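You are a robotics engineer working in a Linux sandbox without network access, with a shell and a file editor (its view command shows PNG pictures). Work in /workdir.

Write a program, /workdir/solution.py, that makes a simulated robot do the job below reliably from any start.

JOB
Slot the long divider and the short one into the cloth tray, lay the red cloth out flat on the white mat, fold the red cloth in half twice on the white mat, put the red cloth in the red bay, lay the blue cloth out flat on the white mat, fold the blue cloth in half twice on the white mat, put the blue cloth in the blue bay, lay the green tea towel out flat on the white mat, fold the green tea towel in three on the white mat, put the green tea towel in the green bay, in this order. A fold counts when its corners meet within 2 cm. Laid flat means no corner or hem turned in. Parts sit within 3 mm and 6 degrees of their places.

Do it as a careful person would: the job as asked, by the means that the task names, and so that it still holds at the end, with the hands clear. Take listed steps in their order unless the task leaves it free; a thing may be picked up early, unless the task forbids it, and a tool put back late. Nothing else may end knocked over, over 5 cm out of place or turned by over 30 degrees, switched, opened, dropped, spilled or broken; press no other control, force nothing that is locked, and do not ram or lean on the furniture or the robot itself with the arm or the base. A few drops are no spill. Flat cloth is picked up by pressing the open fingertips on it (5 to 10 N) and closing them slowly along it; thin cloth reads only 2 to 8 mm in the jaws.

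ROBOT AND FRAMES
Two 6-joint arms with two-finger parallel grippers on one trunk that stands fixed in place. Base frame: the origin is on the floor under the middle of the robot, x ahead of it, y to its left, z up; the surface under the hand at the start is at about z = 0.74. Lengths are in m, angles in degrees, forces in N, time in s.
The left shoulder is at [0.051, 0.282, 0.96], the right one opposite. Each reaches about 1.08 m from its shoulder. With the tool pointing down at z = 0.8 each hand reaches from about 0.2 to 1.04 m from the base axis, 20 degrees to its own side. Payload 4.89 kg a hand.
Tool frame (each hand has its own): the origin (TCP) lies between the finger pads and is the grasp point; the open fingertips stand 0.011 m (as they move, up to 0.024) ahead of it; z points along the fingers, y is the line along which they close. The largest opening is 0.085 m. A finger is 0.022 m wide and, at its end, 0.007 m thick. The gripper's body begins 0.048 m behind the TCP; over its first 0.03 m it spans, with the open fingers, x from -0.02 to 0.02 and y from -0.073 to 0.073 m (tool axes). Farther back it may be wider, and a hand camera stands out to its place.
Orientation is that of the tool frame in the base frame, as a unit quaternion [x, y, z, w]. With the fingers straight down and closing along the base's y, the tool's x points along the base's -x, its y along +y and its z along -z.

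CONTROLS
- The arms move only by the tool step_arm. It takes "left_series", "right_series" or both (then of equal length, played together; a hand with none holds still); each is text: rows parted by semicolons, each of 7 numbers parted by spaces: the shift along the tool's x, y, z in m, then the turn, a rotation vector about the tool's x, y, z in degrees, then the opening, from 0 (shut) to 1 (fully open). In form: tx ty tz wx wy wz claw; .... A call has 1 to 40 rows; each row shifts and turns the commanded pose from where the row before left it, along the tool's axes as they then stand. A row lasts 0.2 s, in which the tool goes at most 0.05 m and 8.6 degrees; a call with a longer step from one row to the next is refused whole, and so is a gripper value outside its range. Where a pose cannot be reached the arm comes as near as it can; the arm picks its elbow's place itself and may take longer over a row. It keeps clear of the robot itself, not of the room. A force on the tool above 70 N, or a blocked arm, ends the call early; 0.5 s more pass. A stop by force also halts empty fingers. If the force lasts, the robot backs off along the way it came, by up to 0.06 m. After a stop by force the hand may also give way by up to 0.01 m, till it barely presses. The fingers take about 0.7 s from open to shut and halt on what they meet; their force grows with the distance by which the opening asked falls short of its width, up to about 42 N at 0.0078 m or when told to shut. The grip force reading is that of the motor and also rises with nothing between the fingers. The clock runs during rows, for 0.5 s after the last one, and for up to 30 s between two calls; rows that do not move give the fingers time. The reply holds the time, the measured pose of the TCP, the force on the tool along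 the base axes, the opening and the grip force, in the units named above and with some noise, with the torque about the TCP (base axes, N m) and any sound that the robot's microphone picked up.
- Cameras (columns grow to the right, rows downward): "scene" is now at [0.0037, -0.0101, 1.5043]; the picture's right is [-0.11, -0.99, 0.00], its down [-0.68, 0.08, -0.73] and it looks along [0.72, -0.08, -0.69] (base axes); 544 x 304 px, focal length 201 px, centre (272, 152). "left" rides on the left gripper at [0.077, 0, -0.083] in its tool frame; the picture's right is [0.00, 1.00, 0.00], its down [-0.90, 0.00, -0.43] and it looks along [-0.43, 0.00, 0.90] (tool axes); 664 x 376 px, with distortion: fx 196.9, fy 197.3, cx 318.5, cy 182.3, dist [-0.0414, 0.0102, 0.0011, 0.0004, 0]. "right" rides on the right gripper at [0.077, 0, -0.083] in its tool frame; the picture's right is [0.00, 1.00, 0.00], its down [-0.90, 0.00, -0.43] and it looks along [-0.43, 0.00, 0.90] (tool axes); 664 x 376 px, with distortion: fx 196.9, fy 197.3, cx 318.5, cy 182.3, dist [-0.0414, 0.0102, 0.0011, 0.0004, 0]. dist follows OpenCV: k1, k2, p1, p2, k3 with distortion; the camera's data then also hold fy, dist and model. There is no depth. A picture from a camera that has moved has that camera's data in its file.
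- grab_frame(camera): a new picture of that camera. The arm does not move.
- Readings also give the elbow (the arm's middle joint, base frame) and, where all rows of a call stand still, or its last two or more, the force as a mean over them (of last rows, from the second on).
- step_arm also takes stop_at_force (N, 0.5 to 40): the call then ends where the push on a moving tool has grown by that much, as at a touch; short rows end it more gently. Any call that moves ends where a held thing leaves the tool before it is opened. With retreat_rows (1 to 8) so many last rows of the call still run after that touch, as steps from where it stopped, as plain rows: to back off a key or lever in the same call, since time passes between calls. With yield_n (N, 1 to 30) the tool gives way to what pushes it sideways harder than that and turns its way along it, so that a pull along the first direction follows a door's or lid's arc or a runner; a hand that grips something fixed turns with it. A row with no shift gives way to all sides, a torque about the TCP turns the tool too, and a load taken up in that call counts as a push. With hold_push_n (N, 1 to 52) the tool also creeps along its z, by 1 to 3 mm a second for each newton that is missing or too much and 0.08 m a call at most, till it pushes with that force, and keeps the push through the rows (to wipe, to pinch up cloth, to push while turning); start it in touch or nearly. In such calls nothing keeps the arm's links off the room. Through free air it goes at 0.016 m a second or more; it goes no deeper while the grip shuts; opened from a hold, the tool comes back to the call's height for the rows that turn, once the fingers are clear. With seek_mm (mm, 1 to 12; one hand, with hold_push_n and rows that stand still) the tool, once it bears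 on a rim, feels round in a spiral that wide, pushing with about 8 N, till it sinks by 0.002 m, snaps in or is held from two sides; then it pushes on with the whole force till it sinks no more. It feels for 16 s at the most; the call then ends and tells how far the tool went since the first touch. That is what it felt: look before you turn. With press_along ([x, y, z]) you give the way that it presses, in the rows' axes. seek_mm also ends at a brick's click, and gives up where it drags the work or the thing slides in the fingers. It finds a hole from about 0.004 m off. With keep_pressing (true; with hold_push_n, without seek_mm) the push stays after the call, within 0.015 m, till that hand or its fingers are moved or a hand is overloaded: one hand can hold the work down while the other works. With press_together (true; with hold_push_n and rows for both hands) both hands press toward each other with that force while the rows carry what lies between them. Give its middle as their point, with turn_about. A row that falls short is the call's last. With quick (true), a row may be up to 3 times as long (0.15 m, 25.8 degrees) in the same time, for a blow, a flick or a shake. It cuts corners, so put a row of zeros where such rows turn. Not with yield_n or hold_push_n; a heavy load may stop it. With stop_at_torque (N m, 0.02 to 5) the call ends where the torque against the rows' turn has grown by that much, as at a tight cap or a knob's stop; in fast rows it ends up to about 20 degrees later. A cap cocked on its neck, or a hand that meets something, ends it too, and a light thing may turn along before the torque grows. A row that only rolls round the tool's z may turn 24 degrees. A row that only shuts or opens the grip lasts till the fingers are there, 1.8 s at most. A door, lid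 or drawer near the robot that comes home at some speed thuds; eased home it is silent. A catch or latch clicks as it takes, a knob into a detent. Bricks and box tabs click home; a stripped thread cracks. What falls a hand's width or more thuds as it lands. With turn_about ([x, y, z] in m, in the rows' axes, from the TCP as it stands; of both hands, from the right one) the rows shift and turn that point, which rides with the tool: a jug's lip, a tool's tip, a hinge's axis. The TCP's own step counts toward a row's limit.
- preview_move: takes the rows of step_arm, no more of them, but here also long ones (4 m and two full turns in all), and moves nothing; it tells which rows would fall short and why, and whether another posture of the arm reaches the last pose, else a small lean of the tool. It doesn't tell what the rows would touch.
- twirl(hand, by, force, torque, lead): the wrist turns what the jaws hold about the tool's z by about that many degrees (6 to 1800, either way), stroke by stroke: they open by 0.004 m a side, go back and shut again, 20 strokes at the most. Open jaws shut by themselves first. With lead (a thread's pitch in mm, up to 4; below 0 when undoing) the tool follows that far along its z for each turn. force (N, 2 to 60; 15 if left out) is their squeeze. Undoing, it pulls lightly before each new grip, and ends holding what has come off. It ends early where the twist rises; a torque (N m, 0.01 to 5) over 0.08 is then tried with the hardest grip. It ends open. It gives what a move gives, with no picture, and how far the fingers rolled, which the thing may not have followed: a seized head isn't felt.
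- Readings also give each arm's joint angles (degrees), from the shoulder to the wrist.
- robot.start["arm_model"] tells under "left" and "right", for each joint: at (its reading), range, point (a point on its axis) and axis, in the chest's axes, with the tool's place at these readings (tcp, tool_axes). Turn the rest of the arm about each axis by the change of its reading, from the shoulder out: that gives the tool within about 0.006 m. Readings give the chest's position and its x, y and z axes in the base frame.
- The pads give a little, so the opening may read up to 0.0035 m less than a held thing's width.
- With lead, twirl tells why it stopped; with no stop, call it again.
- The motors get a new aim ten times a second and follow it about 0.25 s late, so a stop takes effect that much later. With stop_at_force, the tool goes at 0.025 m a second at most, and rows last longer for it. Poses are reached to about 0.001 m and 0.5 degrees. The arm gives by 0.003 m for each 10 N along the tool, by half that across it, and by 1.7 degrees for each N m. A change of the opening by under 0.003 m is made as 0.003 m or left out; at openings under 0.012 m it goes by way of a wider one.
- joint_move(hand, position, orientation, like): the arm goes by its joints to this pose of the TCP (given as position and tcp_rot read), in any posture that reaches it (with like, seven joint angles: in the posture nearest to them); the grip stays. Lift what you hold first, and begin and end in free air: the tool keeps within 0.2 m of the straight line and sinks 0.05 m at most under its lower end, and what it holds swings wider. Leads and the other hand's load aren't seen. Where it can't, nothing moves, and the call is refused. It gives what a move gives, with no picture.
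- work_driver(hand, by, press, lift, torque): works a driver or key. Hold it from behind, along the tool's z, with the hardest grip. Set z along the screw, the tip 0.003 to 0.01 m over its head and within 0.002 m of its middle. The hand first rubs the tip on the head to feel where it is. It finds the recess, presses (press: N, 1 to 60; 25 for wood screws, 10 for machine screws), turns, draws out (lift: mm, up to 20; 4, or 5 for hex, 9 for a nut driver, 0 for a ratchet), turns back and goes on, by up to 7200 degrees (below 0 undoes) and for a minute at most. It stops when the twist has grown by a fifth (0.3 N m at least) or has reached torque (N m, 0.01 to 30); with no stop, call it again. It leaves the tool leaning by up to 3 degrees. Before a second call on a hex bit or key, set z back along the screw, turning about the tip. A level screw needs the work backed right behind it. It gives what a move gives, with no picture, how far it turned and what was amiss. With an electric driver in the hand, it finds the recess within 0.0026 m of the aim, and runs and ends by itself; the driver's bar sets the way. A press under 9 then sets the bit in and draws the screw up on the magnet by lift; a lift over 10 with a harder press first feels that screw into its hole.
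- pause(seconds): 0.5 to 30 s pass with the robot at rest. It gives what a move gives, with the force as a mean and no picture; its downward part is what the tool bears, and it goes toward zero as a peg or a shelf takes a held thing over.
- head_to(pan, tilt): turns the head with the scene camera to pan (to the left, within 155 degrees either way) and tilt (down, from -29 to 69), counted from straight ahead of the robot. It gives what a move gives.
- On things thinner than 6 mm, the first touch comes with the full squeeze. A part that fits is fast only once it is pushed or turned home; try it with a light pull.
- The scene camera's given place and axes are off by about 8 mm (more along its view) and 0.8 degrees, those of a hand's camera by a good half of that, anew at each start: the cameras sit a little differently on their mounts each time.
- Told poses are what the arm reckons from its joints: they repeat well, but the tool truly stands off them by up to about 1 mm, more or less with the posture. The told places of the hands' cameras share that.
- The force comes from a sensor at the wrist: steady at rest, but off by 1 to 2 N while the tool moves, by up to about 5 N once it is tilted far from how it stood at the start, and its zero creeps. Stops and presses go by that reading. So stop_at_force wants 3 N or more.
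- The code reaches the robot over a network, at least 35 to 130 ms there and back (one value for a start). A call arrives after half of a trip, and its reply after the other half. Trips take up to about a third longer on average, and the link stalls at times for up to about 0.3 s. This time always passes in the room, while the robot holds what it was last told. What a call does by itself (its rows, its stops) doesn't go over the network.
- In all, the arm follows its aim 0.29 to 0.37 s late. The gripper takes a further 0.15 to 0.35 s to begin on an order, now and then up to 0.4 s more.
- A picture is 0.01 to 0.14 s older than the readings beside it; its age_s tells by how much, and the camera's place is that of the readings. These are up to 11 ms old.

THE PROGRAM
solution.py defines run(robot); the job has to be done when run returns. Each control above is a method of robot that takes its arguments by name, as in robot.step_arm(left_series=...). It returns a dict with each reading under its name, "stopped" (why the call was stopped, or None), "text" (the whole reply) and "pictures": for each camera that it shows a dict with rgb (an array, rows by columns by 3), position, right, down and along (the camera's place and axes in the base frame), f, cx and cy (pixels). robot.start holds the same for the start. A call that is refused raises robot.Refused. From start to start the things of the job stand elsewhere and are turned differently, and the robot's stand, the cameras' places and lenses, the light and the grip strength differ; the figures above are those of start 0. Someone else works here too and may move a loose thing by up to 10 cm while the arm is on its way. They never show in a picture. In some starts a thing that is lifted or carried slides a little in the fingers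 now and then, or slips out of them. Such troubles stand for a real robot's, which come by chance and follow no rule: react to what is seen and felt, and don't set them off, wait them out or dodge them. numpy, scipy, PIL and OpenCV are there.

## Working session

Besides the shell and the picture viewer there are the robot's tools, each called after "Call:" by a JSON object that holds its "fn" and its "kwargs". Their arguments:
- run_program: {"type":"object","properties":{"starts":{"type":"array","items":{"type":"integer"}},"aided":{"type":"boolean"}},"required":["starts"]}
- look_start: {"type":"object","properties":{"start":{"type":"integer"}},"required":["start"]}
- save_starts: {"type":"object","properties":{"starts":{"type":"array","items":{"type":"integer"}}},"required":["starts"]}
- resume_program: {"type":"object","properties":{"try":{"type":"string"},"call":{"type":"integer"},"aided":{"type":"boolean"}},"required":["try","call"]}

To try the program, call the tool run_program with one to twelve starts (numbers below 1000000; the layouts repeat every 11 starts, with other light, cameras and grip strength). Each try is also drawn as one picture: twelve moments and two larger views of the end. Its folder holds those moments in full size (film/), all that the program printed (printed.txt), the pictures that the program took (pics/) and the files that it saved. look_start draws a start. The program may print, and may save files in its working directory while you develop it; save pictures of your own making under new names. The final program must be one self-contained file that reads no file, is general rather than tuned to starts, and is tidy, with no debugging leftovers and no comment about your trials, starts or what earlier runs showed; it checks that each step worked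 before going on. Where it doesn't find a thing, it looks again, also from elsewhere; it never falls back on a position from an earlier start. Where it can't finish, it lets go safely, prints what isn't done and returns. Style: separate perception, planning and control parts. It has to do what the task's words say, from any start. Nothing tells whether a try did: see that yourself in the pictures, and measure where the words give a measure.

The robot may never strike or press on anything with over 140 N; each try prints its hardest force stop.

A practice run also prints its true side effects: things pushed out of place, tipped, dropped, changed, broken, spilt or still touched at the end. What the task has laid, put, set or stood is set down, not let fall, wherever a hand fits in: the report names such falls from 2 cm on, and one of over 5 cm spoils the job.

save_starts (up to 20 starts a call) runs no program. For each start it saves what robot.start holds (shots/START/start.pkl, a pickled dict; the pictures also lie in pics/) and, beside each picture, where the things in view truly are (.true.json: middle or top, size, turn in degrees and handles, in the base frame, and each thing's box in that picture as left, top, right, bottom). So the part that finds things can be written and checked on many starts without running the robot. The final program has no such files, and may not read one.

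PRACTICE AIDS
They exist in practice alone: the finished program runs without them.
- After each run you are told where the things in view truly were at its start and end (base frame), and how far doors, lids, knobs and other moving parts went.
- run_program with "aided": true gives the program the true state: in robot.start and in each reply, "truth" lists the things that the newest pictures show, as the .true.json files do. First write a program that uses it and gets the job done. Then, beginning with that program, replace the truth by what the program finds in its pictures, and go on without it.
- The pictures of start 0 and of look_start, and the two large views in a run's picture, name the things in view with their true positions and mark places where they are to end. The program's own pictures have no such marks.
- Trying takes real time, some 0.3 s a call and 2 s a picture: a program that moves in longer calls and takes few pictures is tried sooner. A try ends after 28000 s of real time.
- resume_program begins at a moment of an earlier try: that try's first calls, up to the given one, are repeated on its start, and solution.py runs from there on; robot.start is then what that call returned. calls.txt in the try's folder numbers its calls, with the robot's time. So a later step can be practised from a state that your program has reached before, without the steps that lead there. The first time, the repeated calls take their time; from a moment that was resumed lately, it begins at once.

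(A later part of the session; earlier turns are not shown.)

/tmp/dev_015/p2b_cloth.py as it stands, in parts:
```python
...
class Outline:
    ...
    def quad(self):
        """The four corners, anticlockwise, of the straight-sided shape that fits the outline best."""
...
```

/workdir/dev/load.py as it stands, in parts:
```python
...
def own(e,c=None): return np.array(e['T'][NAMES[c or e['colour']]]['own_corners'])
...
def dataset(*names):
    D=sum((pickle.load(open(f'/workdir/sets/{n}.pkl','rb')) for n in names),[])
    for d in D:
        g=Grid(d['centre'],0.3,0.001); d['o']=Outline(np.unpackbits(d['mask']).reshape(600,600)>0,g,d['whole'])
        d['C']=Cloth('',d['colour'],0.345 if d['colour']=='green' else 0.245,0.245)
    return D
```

View /tmp/a.png

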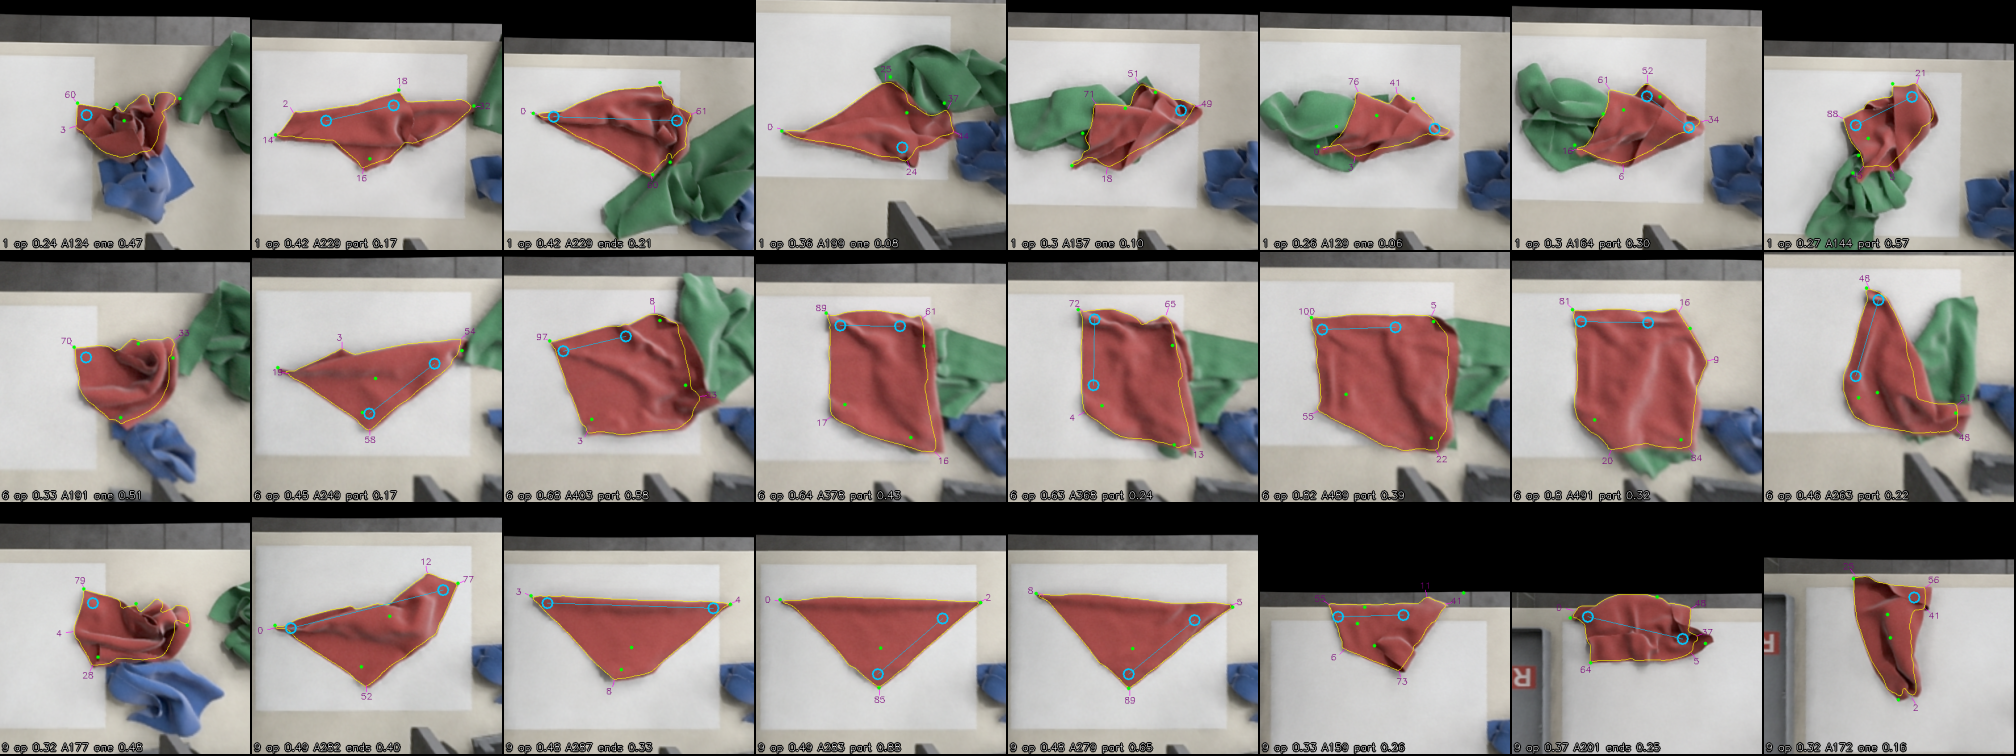

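```bash
cd /workdir; cat > /tmp/h4.py <<'E'
exec(open('/workdir/dev/load.py').read())
D=dataset('012','013'); D=[d for d in D if d['op']>=0.88]
out=[]
for d in D:
    o=d['o'];P=o.points;C=d['C'];own=d['own']; q=o.quad()
    gap=np.array([np.linalg.norm(P-c,axis=1).min() for c in q]); sides=np.linalg.norm(q-np.roll(q,-1,0),axis=1)
    nom=np.array([C.long,C.short]*2) if sides[0]+sides[2]>sides[1]+sides[3] else np.array([C.short,C.long]*2)
    ts=np.linalg.norm(own-np.roll(own,-1,0),axis=1); tn=np.array([C.long,C.short]*2) if ts[0]+ts[2]>ts[1]+ts[3] else np.array([C.short,C.long]*2)
    inside=max(cv2.pointPolygonTest((P*1000).astype(np.float32),tuple(c[:2]*1000),True) for c in own)
    dent=max(-cv2.pointPolygonTest((P*1000).astype(np.float32),tuple(p*1000),True) for a,b in zip(q,np.roll(q,-1,0)) for p in np.linspace(a,b,12)[2:-2])
    out.append((d['op'],o.area/C.long/C.short,gap.max()*1000,(nom-sides).max()*1000,dent,inside,(tn-ts).max()*1000,(own[:,2].max()-0.743)*1000,(d['top']-0.743)*1000,d['run'][-11:],d['n']))
print('op    area  gap short dent | inside tshort cz top')
for r in sorted(out,key=lambda r:-r[1]): print('%.2f %.3f %3.0f %3.0f %3.0f | %3.0f %3.0f %3.0f %3.0f %s %d'%r)
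E
python3 /tmp/h4.py 2>&1 | grep -v Warn
```

```text
op    area  gap short dent | inside tshort cz top
0.98 0.974   5   7   2 |  -1  11   7  11 /013_start8 56
0.97 0.973   9  10   5 |  -1  10  10  11 /013_start8 65
0.98 0.971   9   8   4 |  -1  16   8  10 /013_start8 74
0.95 0.970  16  12   2 |   4  27  16  16 /013_start8 205
0.96 0.967   8   9   5 |   3  19  23  23 /013_start5 142
0.97 0.965  16   9   4 |   8  26  19  19 /013_start5 123
0.96 0.965  13   9   4 |   5  33   7  12 /013_start8 147
0.97 0.963   6   8   4 |   1   8   5   8 /013_start9 111
0.97 0.960   6   7   9 |   2  18  23  23 /013_start5 149
0.95 0.959   8   9   3 |  -2  19   2  12 /012_start8 80
0.96 0.958  16  15   2 |   4  23   6  12 /013_start8 138
0.96 0.956   7  14   4 |   0  13   7  11 /013_start9 104
0.96 0.955  23  14   8 |   4  26  12  12 /013_start5 317
0.97 0.954   8  10   3 |  -4  13   0  10 /013_start5 84
0.96 0.953  11  15   3 |  -1  33  10  11 /013_start5 282
0.95 0.951  15  14   2 |   3  24  10  11 /012_start2 215
0.95 0.950   4  10   2 |  -3  10   1   9 /012_start4 89
0.94 0.945   8  12   2 |  -3  18   6  10 /012_start2 110
0.98 0.942   7  11   3 |   0  17   2  12 /013_start4 74
0.95 0.942   9  16   5 |  -2  13   1  12 /013_start5 67
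0.95 0.940  11  10   4 |  -4  12   0  13 /013_start5 77
0.95 0.939   8  11   4 |  -1  21  12  12 /012_start5 179
0.94 0.936   8  12   5 |  -1  13   1  13 /012_start5 81
0.96 0.936  11  19   3 |  -1  28  12  13 /013_start4 123
0.94 0.934  16  25   3 |   9  26  12  18 013_start15 57
0.93 0.934  15  20   2 |   4  30  16  16 /013_start8 214
0.94 0.934   9  10   4 |  -4  12   5  12 012_start10 146
0.94 0.930   7  13   3 |  -3  16   9  12 /012_start5 231
0.93 0.930  16  19   2 |   4  34  16  16 /013_start8 223
0.94 0.929  12  20   3 |  -0  38  10  13 /013_start5 274
0.95 0.928  12  23   4 |  -1  24  12  13 /013_start4 114
0.93 0.927  13  16   3 |  -2  28   4  12 /013_start8 329
0.92 0.925  41  18  14 |  44  66  18  18 /013_start9 70
0.92 0.925  41  16  15 |  46  67  18  18 /013_start9 63
0.93 0.924  12  14   1 |  -1  18  13  13 /013_start5 208
0.94 0.923  16  19   2 |   3  50  16  16 /013_start8 241
0.93 0.923  29  25   7 |  14  61  12  22 013_start19 109
0.95 0.923  11  17   3 |  -2  25  12  13 /013_start4 139
0.93 0.921  17  28   3 |   7  32  18  23 /013_start5 132
0.92 0.920  38  14  13 |  33  72   4  15 /013_start2 92
0.91 0.920  39  11  15 |  35  63   1  14 /013_start2 191
0.91 0.917  32  21  15 |  36  73   1  15 /013_start2 155
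0.93 0.916  25  21  14 |  15  51   5  15 /012_start3 252
0.91 0.915  34  20  16 |  36  72   2  15 /013_start2 164
0.92 0.915  26  14  14 |  16  52   5  15 /012_start3 243
0.91 0.914   7  30   5 |  -1  36  17  17 /012_start2 197
0.94 0.914  12  20   3 |  -5  29   6  14 /013_start4 214
0.93 0.913  27  23   6 |  13  67  12  21 013_start19 102
0.91 0.912  28  18  15 |  15  60   6  20 /012_start3 261
0.91 0.912  16  22   4 |   3  45  16  16 /013_start8 232
0.92 0.912  38  14   8 |  12  40  15  15 /013_start7 96
0.91 0.912  37  16  16 |  34  67   9  15 /013_start2 146
0.94 0.911  11  20   3 |  -1  28  12  13 /013_start4 132
0.93 0.911   5  32   4 |  -4  18   0  22 /012_start3 161
0.92 0.910  29  14   5 |  21  43   2  16 /013_start4 56
0.91 0.910   9  27   8 |   3  55   2  17 /012_start2 101
0.90 0.909  42  19  15 |  52  69  19  19 /013_start9 56
0.90 0.908  31  22  14 |  37  72   2  15 /013_start2 173
0.91 0.903  11  25   3 |  -1  41   8  24 /013_start5 217
0.94 0.901   5  16   2 |  -3  11   6  12 /012_start7 227
0.89 0.900  36  22  11 |  33  72   6  14 /013_start2 101
0.90 0.898  37  16  14 |  35  66   4  15 /013_start2 182
0.90 0.897  44  14  20 |  37  82   6  17 /013_start2 119
0.90 0.896   4  28   2 |  -3  21   1  22 /012_start3 179
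0.89 0.896  12  26   5 |  10  56   0  22 /012_start3 170
0.89 0.895  40  22  15 |  33  71   0  14 /013_start2 83
0.90 0.893   6  30   4 |  -0  28   0  22 /012_start4 80
0.91 0.893  30  21   4 |  11  48  15  15 /013_start7 103
0.91 0.892   7  26  11 |  -2  20  12  21 /012_start5 170
0.90 0.892  31  18   4 |  12  49  15  15 /013_start7 110
0.88 0.892  36  44   6 |   9  48  12  23 013_start10 149
0.90 0.891  32  23  12 |  41  63   2  14 /012_start4 71
0.92 0.889  22  22  10 |   6  44   1  23 /013_start4 65
0.88 0.888  42  19  17 |  45  82   6  15 /013_start2 74
0.89 0.887  11  29   4 |  -0  50   8  25 /013_start5 226
0.90 0.886   4  31   2 |  -1  11   0  24 /012_start5 71
0.89 0.886  13  54   3 |  24  83   0  22 /013_start2 137
0.89 0.886  38  40  16 |  53  76   9  14 /013_start4 47
0.89 0.884  12  26   2 |   4  59   0  16 /013_start4 287
0.88 0.883  12  27   2 |   3  58   0  16 /013_start4 296
0.89 0.881  38  35  16 |  23  69  14  23 /012_start3 224
0.88 0.875   5  35   6 |  -1  23  15  23 /012_start2 206
0.90 0.873   4  19   3 |  -0  15   9  14 /012_start7 218
0.88 0.872  18  23   7 |   1  39  11  19 /013_start3 262
0.88 0.869  24  31   9 |  15  62  10  20 013_start19 166
0.88 0.868  32  22  16 |  22  69   2  23 /013_start2 128
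0.90 0.865   8  36   2 |  -4  33   7  20 /012_start7 118
0.90 0.863   8  40   3 |  -5  21   8  23 /012_start7 127
0.88 0.862   9  40   7 |  13  59   7  23 /012_start3 215
```

```bash
cd /workdir; ls -la dev; wc -l dev/p[0-9]*.py; cat dev/build.sh
```

```text
total 316
drwxr-xr-x  2 agent agent  4096 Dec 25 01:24 .
drwxr-xr-x 10 agent agent  4096 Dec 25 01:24 ..
-rw-r--r--  1 agent agent  3114 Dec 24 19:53 base0.py
-rwxr-xr-x  1 agent agent   185 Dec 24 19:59 build.sh
-rw-r--r--  1 agent agent  2387 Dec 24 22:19 dbg.py
-rw-r--r--  1 agent agent  1346 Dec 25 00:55 devlib.py
-rw-r--r--  1 agent agent  1100 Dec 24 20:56 draw.py
-rw-r--r--  1 agent agent   190 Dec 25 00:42 ed.py
-rw-r--r--  1 agent agent  2018 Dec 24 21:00 fake.py
-rw-r--r--  1 agent agent  5012 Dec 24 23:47 fake2.py
-rw-r--r--  1 agent agent  1273 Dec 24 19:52 kin.py
-rw-r--r--  1 agent agent  2290 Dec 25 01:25 load.py
-rw-r--r--  1 agent agent  1468 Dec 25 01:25 mkset.py
-rw-r--r--  1 agent agent   710 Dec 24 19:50 mont.py
-rw-r--r--  1 agent agent 13312 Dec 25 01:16 old_p3b.py
-rw-r--r--  1 agent agent  5542 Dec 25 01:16 old_p5.py
-rw-r--r--  1 agent agent   676 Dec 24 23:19 p0_head.py
-rw-r--r--  1 agent agent  5485 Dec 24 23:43 p1_geom.py
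-rw-r--r--  1 agent agent  4178 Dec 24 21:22 p2_cam.py
-rw-r--r--  1 agent agent  7714 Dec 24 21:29 p2b_cloth.py
-rw-r--r--  1 agent agent  6931 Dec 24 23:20 p2c_bench.py
-rw-r--r--  1 agent agent 12699 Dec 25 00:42 p2d_parts.py
-rw-r--r--  1 agent agent  6282 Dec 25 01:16 p3_plan.py
-rw-r--r--  1 agent agent 11077 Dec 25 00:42 p3a_parts.py
-rw-r--r--  1 agent agent  4716 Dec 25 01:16 p3b_cloth.py
-rw-r--r--  1 agent agent  9126 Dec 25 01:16 p3c_moves.py
-rw-r--r--  1 agent agent  4280 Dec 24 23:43 p4_ctl.py
-rw-r--r--  1 agent agent  4245 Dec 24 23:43 p4b_mover.py
-rw-r--r--  1 agent agent 14670 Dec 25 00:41 p4c_parts.py
-rw-r--r--  1 agent agent  5542 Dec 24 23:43 p5_cloth.py
-rw-r--r--  1 agent agent  1742 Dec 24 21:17 pstat.py
-rwxr-xr-x  1 agent agent   437 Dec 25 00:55 res.sh
-rw-r--r--  1 agent agent   397 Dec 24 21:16 rows.py
-rw-r--r--  1 agent agent   474 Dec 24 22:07 seq.py
-rwxr-xr-x  1 agent agent   383 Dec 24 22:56 sum.sh
-rw-r--r--  1 agent agent  1976 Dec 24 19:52 t1.py
-rw-r--r--  1 agent agent   753 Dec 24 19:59 t2.py
-rw-r--r--  1 agent agent  1293 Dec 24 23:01 x10.py
-rw-r--r--  1 agent agent  2009 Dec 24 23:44 x11.py
-rw-r--r--  1 agent agent   839 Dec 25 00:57 x12.py
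-rw-r--r--  1 agent agent  1835 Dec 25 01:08 x13.py
-rw-r--r--  1 agent agent  3296 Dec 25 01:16 x14.py
-rw-r--r--  1 agent agent  2199 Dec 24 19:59 x2.py
-rw-r--r--  1 agent agent  1481 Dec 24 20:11 x3.py
-rw-r--r--  1 agent agent  8426 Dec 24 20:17 x4.py
-rw-r--r--  1 agent agent  2902 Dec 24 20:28 x5.py
-rw-r--r--  1 agent agent  1661 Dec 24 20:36 x6.py
-rw-r--r--  1 agent agent  3020 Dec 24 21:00 x7.py
-rw-r--r--  1 agent agent  5176 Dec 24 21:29 x8.py
-rw-r--r--  1 agent agent  6923 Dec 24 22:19 x9.py
-rw-r--r--  1 agent agent  3441 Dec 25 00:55 xf.py
   22 dev/p0_head.py
  150 dev/p1_geom.py
   86 dev/p2_cam.py
  160 dev/p2b_cloth.py
  139 dev/p2c_bench.py
  241 dev/p2d_parts.py
  125 dev/p3_plan.py
  180 dev/p3a_parts.py
   99 dev/p3b_cloth.py
  172 dev/p3c_moves.py
   95 dev/p4_ctl.py
   86 dev/p4b_mover.py
  271 dev/p4c_parts.py
  107 dev/p5_cloth.py
 1933 total
#!/bin/bash
# usage: build.sh [extra files]; the parts first, then the extras
cd /workdir; cat dev/p[0-9]*.py "$@" > solution.py; python3 -m py_compile solution.py && wc -l solution.py
```

```bash
cd /workdir/dev; cat p0_head.py p1_geom.py p2_cam.py p2b_cloth.py
```

```text
"""Slots two dividers into a tray, then spreads, folds and stows three cloths with a two-armed robot.

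The file has five parts: geometry, perception, planning, control and the job itself.
Lengths are in metres and angles in degrees, in the robot's base frame.
"""
import itertools
from dataclasses import dataclass

import cv2
import numpy as np
from scipy import ndimage, optimize
from scipy.spatial.transform import Rotation

SIDES = ("left", "right")
UP = np.array([0.0, 0.0, 1.0])
MAX_OPENING = 0.085
CAMERA_PLACE = np.array([0.077, 0.0, -0.083])       # a hand's camera in its tool frame


class Setback(Exception):
    """A step did not work; it may be tried again."""


# ======================================================================================
# Geometry
# ======================================================================================

def other_side(side):
    return SIDES[side == "left"]


def unit(v):
    v = np.asarray(v, float)
    return v / (np.linalg.norm(v, axis=-1, keepdims=True) + 1e-12)


def length(v):
    return float(np.linalg.norm(v))


def at_height(xy, z):
    return np.array([xy[0], xy[1], z], float)


def heading(angle):
    """The level unit vector at this angle from the base's x axis."""
    return np.array([np.cos(np.radians(angle)), np.sin(np.radians(angle)), 0.0])


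def bearing(v):
    return float(np.degrees(np.arctan2(v[1], v[0])))


def wrap(angle, period=360.0):
    return (angle + period / 2) % period - period / 2


def left_of(v):
    """A plane vector turned by a quarter turn anticlockwise."""
    return np.array([-v[1], v[0]])


def turn(axis, angle):
    return Rotation.from_rotvec(unit(axis) * angle, degrees=True).as_matrix()


def tool_down(yaw=0.0, pitch=0.0, roll=0.0):
    """Fingers down with the camera behind them as seen along yaw; pitch swings the fingers ahead, roll to the left."""
    return Rotation.from_euler("ZYX", [yaw, -pitch, roll], degrees=True).as_matrix() @ np.diag([-1.0, 1.0, -1.0])


def finger_reach(claw):
    """How far the fingertips stand ahead of the TCP at this opening."""
    return np.sqrt(0.057 ** 2 - (claw * MAX_OPENING / 2 - 0.006) ** 2) - 0.0325


def touch_height(R, claw=0.4):
    """How high the TCP stands over a surface when the fingertips touch it."""
    return finger_reach(claw) * abs(R[2, 2]) + 0.009 * abs(R[2, 0]) + 0.006 * abs(R[2, 1])


@dataclass
class Pose:
    p: np.ndarray
    R: np.ndarray

    def __matmul__(self, other):
        if isinstance(other, Pose):
            return Pose(self.p + self.R @ other.p, self.R @ other.R)
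        return np.asarray(other, float) @ self.R.T + self.p

    def inverse(self):
        return Pose(-self.R.T @ self.p, self.R.T)

    def shifted(self, shift):
        return Pose(self.p + shift, self.R)

    def raised(self, height):
        return self.shifted(height * UP)

    def backed(self, distance):
        return self.shifted(-distance * self.R[:, 2])

    def angle_to(self, other):
        return float(np.degrees(np.arccos(np.clip((np.trace(self.R.T @ other.R) - 1) / 2, -1, 1))))

    def towards(self, other, share):
        spin = Rotation.from_matrix(self.R.T @ other.R).as_rotvec()
        return Pose(self.p + share * (other.p - self.p), self.R @ Rotation.from_rotvec(share * spin).as_matrix())


@dataclass
class Posture:
    """How an arm stands: the reach it has to spare, its wrist angles and a hull of balls round its links."""
    slack: float
    wrist_bend: float
    wrist_roll: float
    balls: np.ndarray
    radii: np.ndarray


class ArmModel:
    """Closed-form posture of a six-joint arm with three parallel middle axes, elbow up."""

    HAND_BALLS = np.array([[0, 0, -0.25, 0.048], [0, 0, -0.20, 0.045], [0, 0, -0.15, 0.045], [0, 0, -0.10, 0.042],
                           [0.075, 0, -0.10, 0.03], [0, 0.035, -0.055, 0.025], [0, -0.035, -0.055, 0.025],
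                           [0, 0, -0.01, 0.02]])

    def __init__(self, model, chest):
        points, axes = np.array(model["point"]) + chest, np.array(model["axis"])
        across = unit(axes[1])

        def in_plane(v):
            return length(v - across * (v @ across))

        self.base = points[0]
        self.upper = in_plane(points[3] - points[1])
        self.fore = in_plane(points[4] - points[3])
        self.offset = float((points[5] - self.base) @ across)
        self.wrist = abs(float((points[6] - points[5]) @ axes[5]))
        self.hand = abs(float((np.array(model["tcp"]) + chest - points[5]) @ axes[6]))

    def posture(self, pose):
        axis = pose.R[:, 2]
        centre = pose.p - self.hand * axis
        out = (centre - self.base)[:2]
        swing = np.arctan2(out[1], out[0]) - np.arcsin(np.clip(self.offset / max(length(out), 1e-6), -1, 1))
        ahead = np.array([np.cos(swing), np.sin(swing), 0.0])
        across = np.array([-ahead[1], ahead[0], 0.0])
        link = np.cross(axis, across)
        bend = float(np.degrees(np.arcsin(min(1.0, length(link)))))
        link = unit(link)
        knuckle = centre - self.wrist * link
        forearm_end = knuckle - self.offset * across
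        r, z = (forearm_end - self.base) @ ahead, forearm_end[2] - self.base[2]
        span = np.hypot(r, z)
        lift = np.arctan2(z, r) + np.arccos(
            np.clip((self.upper ** 2 + span ** 2 - self.fore ** 2) / (2 * self.upper * span), -1, 1))
        elbow = self.base + self.upper * (np.cos(lift) * ahead + np.sin(lift) * UP)
        roll = np.degrees(np.arctan2(np.cross(link, pose.R[:, 0]) @ axis, -link @ pose.R[:, 0]))
        balls = np.vstack([np.linspace(self.base, elbow, 5) + self.offset * across,
                           np.linspace(elbow, forearm_end, 6), knuckle, pose @ self.HAND_BALLS[:, :3]])
        radii = np.r_[[0.075] * 5, 0.075, [0.05] * 4, 0.068, 0.06, self.HAND_BALLS[:, 3]]
        slack = min(self.upper + self.fore - span, span - 0.22)
        return Posture(float(slack), bend, float(roll), balls, radii)


def gap_between(a, b):
    """The free distance between two arms' postures."""
    apart = np.linalg.norm(a.balls[:, None] - b.balls[None], axis=2)
    return float((apart - a.radii[:, None] - b.radii[None]).min())


# ======================================================================================
# Perception
# ======================================================================================

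def white_balanced(rgb):
    """The picture scaled so that the whitest of its bright surfaces reads 200 in each channel."""
    coarse = cv2.blur(rgb, (7, 7))[::3, ::3].reshape(-1, 3).astype(float)
    bright = coarse[coarse.min(axis=1) >= 0.78 * np.percentile(coarse.min(axis=1), 97)]
    coolness = bright[:, 2] / (bright[:, 0] + 1)
    plain = coolness <= 1.2 * np.percentile(coolness, 25)
    white = np.median(bright[plain & (coolness >= np.percentile(coolness[plain], 80))], axis=0)
    return (rgb * (200 / np.maximum(white, 20))).astype(np.float32)


class Picture:
    """A picture with its camera model; mount corrects the told place of the camera in its own axes."""

    def __init__(self, data, mount=None):
        self.rgb = white_balanced(np.asarray(data["rgb"]))
        axes = np.array([data["right"], data["down"], data["along"]], float).T
        self.told = Pose(np.array(data["position"], float), Rotation.from_matrix(axes).as_matrix())
        self.pose = self.told if mount is None else self.told @ mount
        self.focal = np.array([data["f"], data.get("fy", data["f"])], float)
        self.centre = np.array([data["cx"], data["cy"]], float)
        self.dist = np.array(data.get("dist", [0.0] * 5), float)

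    def _distort(self, q):
        k1, k2, p1, p2, k3 = self.dist
        x, y = q[..., 0], q[..., 1]
        r2 = np.minimum(x * x + y * y, 5.0)
        gain = 1 + r2 * (k1 + r2 * (k2 + r2 * k3))
        return np.stack([x * gain + 2 * p1 * x * y + p2 * (r2 + 2 * x * x),
                         y * gain + p1 * (r2 + 2 * y * y) + 2 * p2 * x * y], -1)

    def project(self, points, pose=None):
        pose = pose or self.pose
        local = (np.asarray(points, float) - pose.p) @ pose.R
        return self._distort(local[..., :2] / np.maximum(local[..., 2:], 1e-4)) * self.focal + self.centre

    def rays(self, pixels):
        seen = (np.asarray(pixels, float) - self.centre) / self.focal
        q = seen.copy()
        for _ in range(12):
            q += seen - self._distort(q)
        return unit(np.concatenate([q, np.ones_like(q[..., :1])], -1)) @ self.pose.R.T

    def on_plane(self, pixels, z):
        rays = self.rays(pixels)
        return self.pose.p + rays * ((z - self.pose.p[2]) / np.minimum(rays[..., 2:], -1e-3))

    def sample(self, image, points, outside=0.0):
        """The values of an image of this picture's size where these points (rows by columns by 3) show."""
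        px = self.project(points).astype(np.float32)
        return cv2.remap(image.astype(np.float32), px[..., 0], px[..., 1], cv2.INTER_LINEAR,
                         borderMode=cv2.BORDER_CONSTANT, borderValue=(outside,) * 4)


class Grid:
    """A square raster on a level plane; rows run along x and columns along y."""

    def __init__(self, centre, half, cell):
        self.cell = cell
        self.count = int(round(2 * half / cell))
        self.origin = np.asarray(centre[:2], float) - half

    def points(self, z):
        x, y = np.meshgrid(np.arange(self.count), np.arange(self.count), indexing="ij")
        return np.stack([self.origin[0] + x * self.cell, self.origin[1] + y * self.cell, np.full(x.shape, z)], -1)

    def to_world(self, pixels):
        return self.origin + np.asarray(pixels, float)[..., ::-1] * self.cell

    def to_pixels(self, xy):
        return ((np.asarray(xy, float)[..., :2] - self.origin) / self.cell)[..., ::-1]


def colour_score(rgb, colour):
    """How strongly each pixel of a white-balanced picture shows red, green or blue; above 1 it counts as that colour."""
    r, g, b = np.moveaxis(cv2.GaussianBlur(rgb, (0, 0), 0.7), -1, 0)
    if colour == "red":
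        return (r - np.maximum(g, b) - 1.5 * np.maximum(g - b - 0.06 * r, 0)) / (8 + 0.24 * np.minimum(r, 95))
    if colour == "green":
        return (g - np.maximum(r, 0.5 * (r + b)) - 2 * np.maximum(b - g, 0)) / (4 + 0.14 * np.minimum(g, 70))
    return (b - 0.5 * (r + g) - 2 * np.maximum(g - b, 0)) / (6 + 0.15 * np.minimum(b, 90))


# --- Cloth ---------------------------------------------------------------------------

FREE_ROWS = 195     # a hand's picture shows no part of its own open gripper above this row


def unhidden(picture):
    """Where a hand's picture is not covered by its own black gripper."""
    bright = cv2.GaussianBlur(picture.rgb.max(axis=2), (0, 0), 1.0)
    tinted = np.maximum.reduce([colour_score(picture.rgb, c) for c in ("red", "green", "blue")]) > 1
    hidden = (bright < 110) & ~tinted
    hidden[:FREE_ROWS] = False
    hidden = cv2.morphologyEx(hidden.astype(np.uint8), cv2.MORPH_OPEN, np.ones((5, 5), np.uint8))
    return cv2.dilate(hidden, np.ones((7, 7), np.uint8)) == 0


def colour_map(pictures, colour, grid, z):
    """The colour's score on a level plane: the least of the pictures that show a place, 0 where none does."""
    points = grid.points(z)
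    scores = [np.where(p.sample(unhidden(p), points) > 0.99, p.sample(colour_score(p.rgb, colour), points), np.inf)
              for p in pictures]
    score = np.min(scores, axis=0)
    return np.where(np.isfinite(score), score, 0.0), np.isfinite(score)


@dataclass
class Edge:
    """A straight stretch of an outline, by its first and last index."""
    first: int
    last: int
    middle: np.ndarray
    along: np.ndarray


@dataclass
class Corner:
    """Where two edges of an outline meet; arms holds the points along which it runs on smoothly, behind and ahead."""
    at: np.ndarray
    inward: np.ndarray
    angle: float
    bluntness: float
    arms: tuple

    @property
    def likeness(self):
        """From 0 to 1, how much it looks like one of the cloth's own corners lying open."""
        shorter = min(length(arm[-1] - self.at) for arm in self.arms)
        return float(np.exp(-((self.angle - 90) / 24) ** 2) * np.interp(self.bluntness, [0.004, 0.016], [1, 0.2])
                     * np.interp(shorter, [0.025, 0.08], [0.5, 1]))


class Outline:
    """The outline of a cloth seen from above, as points 1 mm apart that run anticlockwise."""

    def __init__(self, mask, grid, whole):
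        self.mask, self.grid, self.whole = mask, grid, whole
        contour = max(cv2.findContours(mask.astype(np.uint8), cv2.RETR_EXTERNAL, cv2.CHAIN_APPROX_NONE)[0], key=len)
        points = ndimage.gaussian_filter1d(grid.to_world(contour[:, 0]), 1.5, axis=0, mode="wrap")
        if cv2.contourArea(points.astype(np.float32), oriented=True) < 0:
            points = points[::-1]
        points = np.vstack([points, points[:1]])
        run = np.r_[0, np.cumsum(np.linalg.norm(np.diff(points, axis=0), axis=1))]
        marks = np.arange(0, run[-1], 0.001)
        self.points = np.stack([np.interp(marks, run, points[:, k]) for k in (0, 1)], -1)
        self.area = float(mask.sum()) * grid.cell ** 2
        self.centre = grid.to_world(np.argwhere(mask).mean(axis=0)[::-1])

    def stretch(self, first, last):
        """The points from one index to another, going round."""
        count = len(self.points)
        return self.points[np.arange(first, first + (last - first) % count + 1) % count]

    def covers(self, xy):
        px = np.clip(np.round(self.grid.to_pixels(xy)).astype(int), 0, self.grid.count - 1)
        return self.mask[px[..., 1], px[..., 0]]

    def edges(self):
        knots = cv2.approxPolyDP((self.points * 1000).astype(np.float32), 4.0, True)[:, 0] / 1000
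        knots = sorted(int(np.argmin(np.linalg.norm(self.points - k, axis=1))) for k in knots)
        found = []
        for first, last in zip(knots, np.roll(knots, -1)):
            part = self.stretch(first, last)
            if len(part) >= 24:
                part = part[len(part) // 8:-len(part) // 8]
                along = np.linalg.svd(part - part.mean(axis=0), full_matrices=False)[2][0]
                found.append(Edge(first, int(last), part.mean(axis=0), along * np.sign(along @ (part[-1] - part[0]))))
        return found

    def corners(self):
        edges, count = self.edges(), len(self.points)

        def joint(k):
            a, b = edges[k % len(edges)], edges[(k + 1) % len(edges)]
            return wrap(bearing(b.along) - bearing(a.along)), (b.first - a.last) % count

        def smooth(k):
            return abs(joint(k)[0]) < 24 and joint(k)[1] < 24

        found = []
        for k, (a, b) in enumerate(zip(edges, edges[1:] + edges[:1])):
            bend, gap = joint(k)
            if not 45 < bend < 160 or gap > 60:
                continue
            back = next((n for n in range(len(edges)) if not smooth(k - 1 - n)), 0)
            on = next((n for n in range(len(edges)) if not smooth(k + 1 + n)), 0)
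            apex = a.middle + a.along * ((b.middle - a.middle) @ left_of(b.along)) / (a.along @ left_of(b.along))
            miss = np.linalg.norm(self.points - apex, axis=1).min()
            arms = (self.stretch(edges[(k - back) % len(edges)].first, a.last)[::-1],
                    self.stretch(b.first, edges[(k + 1 + on) % len(edges)].last))
            inward = unit(b.along - a.along)
            found.append(Corner(apex + inward * max(0.0, miss - 0.004), inward, 180 - bend, float(miss), arms))
        return found

    def quad(self):
        """The four corners, anticlockwise, of the straight-sided shape that fits the outline best."""
        corners = cv2.boxPoints(cv2.minAreaRect(self.points.astype(np.float32) * 1000)).astype(float) / 1000
        if cv2.contourArea(corners.astype(np.float32), oriented=True) < 0:
            corners = corners[::-1]
        for _ in range(2):
            along = unit(np.roll(corners, -1, axis=0) - corners)
            nearest = np.argmin([abs((self.points - c) @ left_of(u)) for c, u in zip(corners, along)], axis=0)
            lines = []
            for k in range(4):
                part = self.points[nearest == k]
                part = part[len(part) // 10:] if len(part) > 10 else corners[[k, (k + 1) % 4]]
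                fit = cv2.fitLine((part * 1000).astype(np.float32), cv2.DIST_HUBER, 0, 0.01, 0.01)[:, 0].astype(float)
                lines.append((fit[2:] / 1000, fit[:2] if abs(fit[:2] @ along[k]) > 0.9 else along[k]))
            corners = np.array([p + u * ((q - p) @ left_of(v)) / (u @ left_of(v))
                                for (p, u), (q, v) in zip(lines[-1:] + lines[:-1], lines)])
        return corners

    def ends(self):
        """The two points that lie farthest apart."""
        hull = cv2.convexHull(self.points.astype(np.float32))[:, 0].astype(float)
        apart = np.linalg.norm(hull[:, None] - hull[None], axis=2)
        return hull[list(np.unravel_index(apart.argmax(), apart.shape))]


def find_outline(pictures, colour, near, z, shun=None):
    """The largest patch of this colour around a place, leaving out the places that shun tells; None if there is none."""
    grid = Grid(near, 0.3, 0.001)
    score, seen = colour_map(pictures, colour, grid, z)
    mask = score > 1
    if shun is not None:
        mask &= ~shun(grid.points(z))
    mask = cv2.morphologyEx(mask.astype(np.uint8), cv2.MORPH_CLOSE, np.ones((3, 3), np.uint8))
    labels, count = ndimage.label(ndimage.binary_fill_holes(mask))
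    if count == 0:
        return None
    index = np.arange(1, count + 1)
    areas = ndimage.sum(mask, labels, index) * grid.cell ** 2
    away = np.linalg.norm(np.array(ndimage.center_of_mass(labels > 0, labels, index)) - grid.count / 2, axis=1) * grid.cell
    best = int(np.argmax(areas * np.exp(-(away / 0.2) ** 2)))
    if areas[best] < 0.003:
        return None
    mask = labels == best + 1
    seen[[0, -1]] = seen[:, [0, -1]] = False
    rim = cv2.dilate(mask.astype(np.uint8), np.ones((5, 5), np.uint8)) > 0
    return Outline(mask, grid, whole=(rim & ~mask & ~seen).sum() < 25)
```

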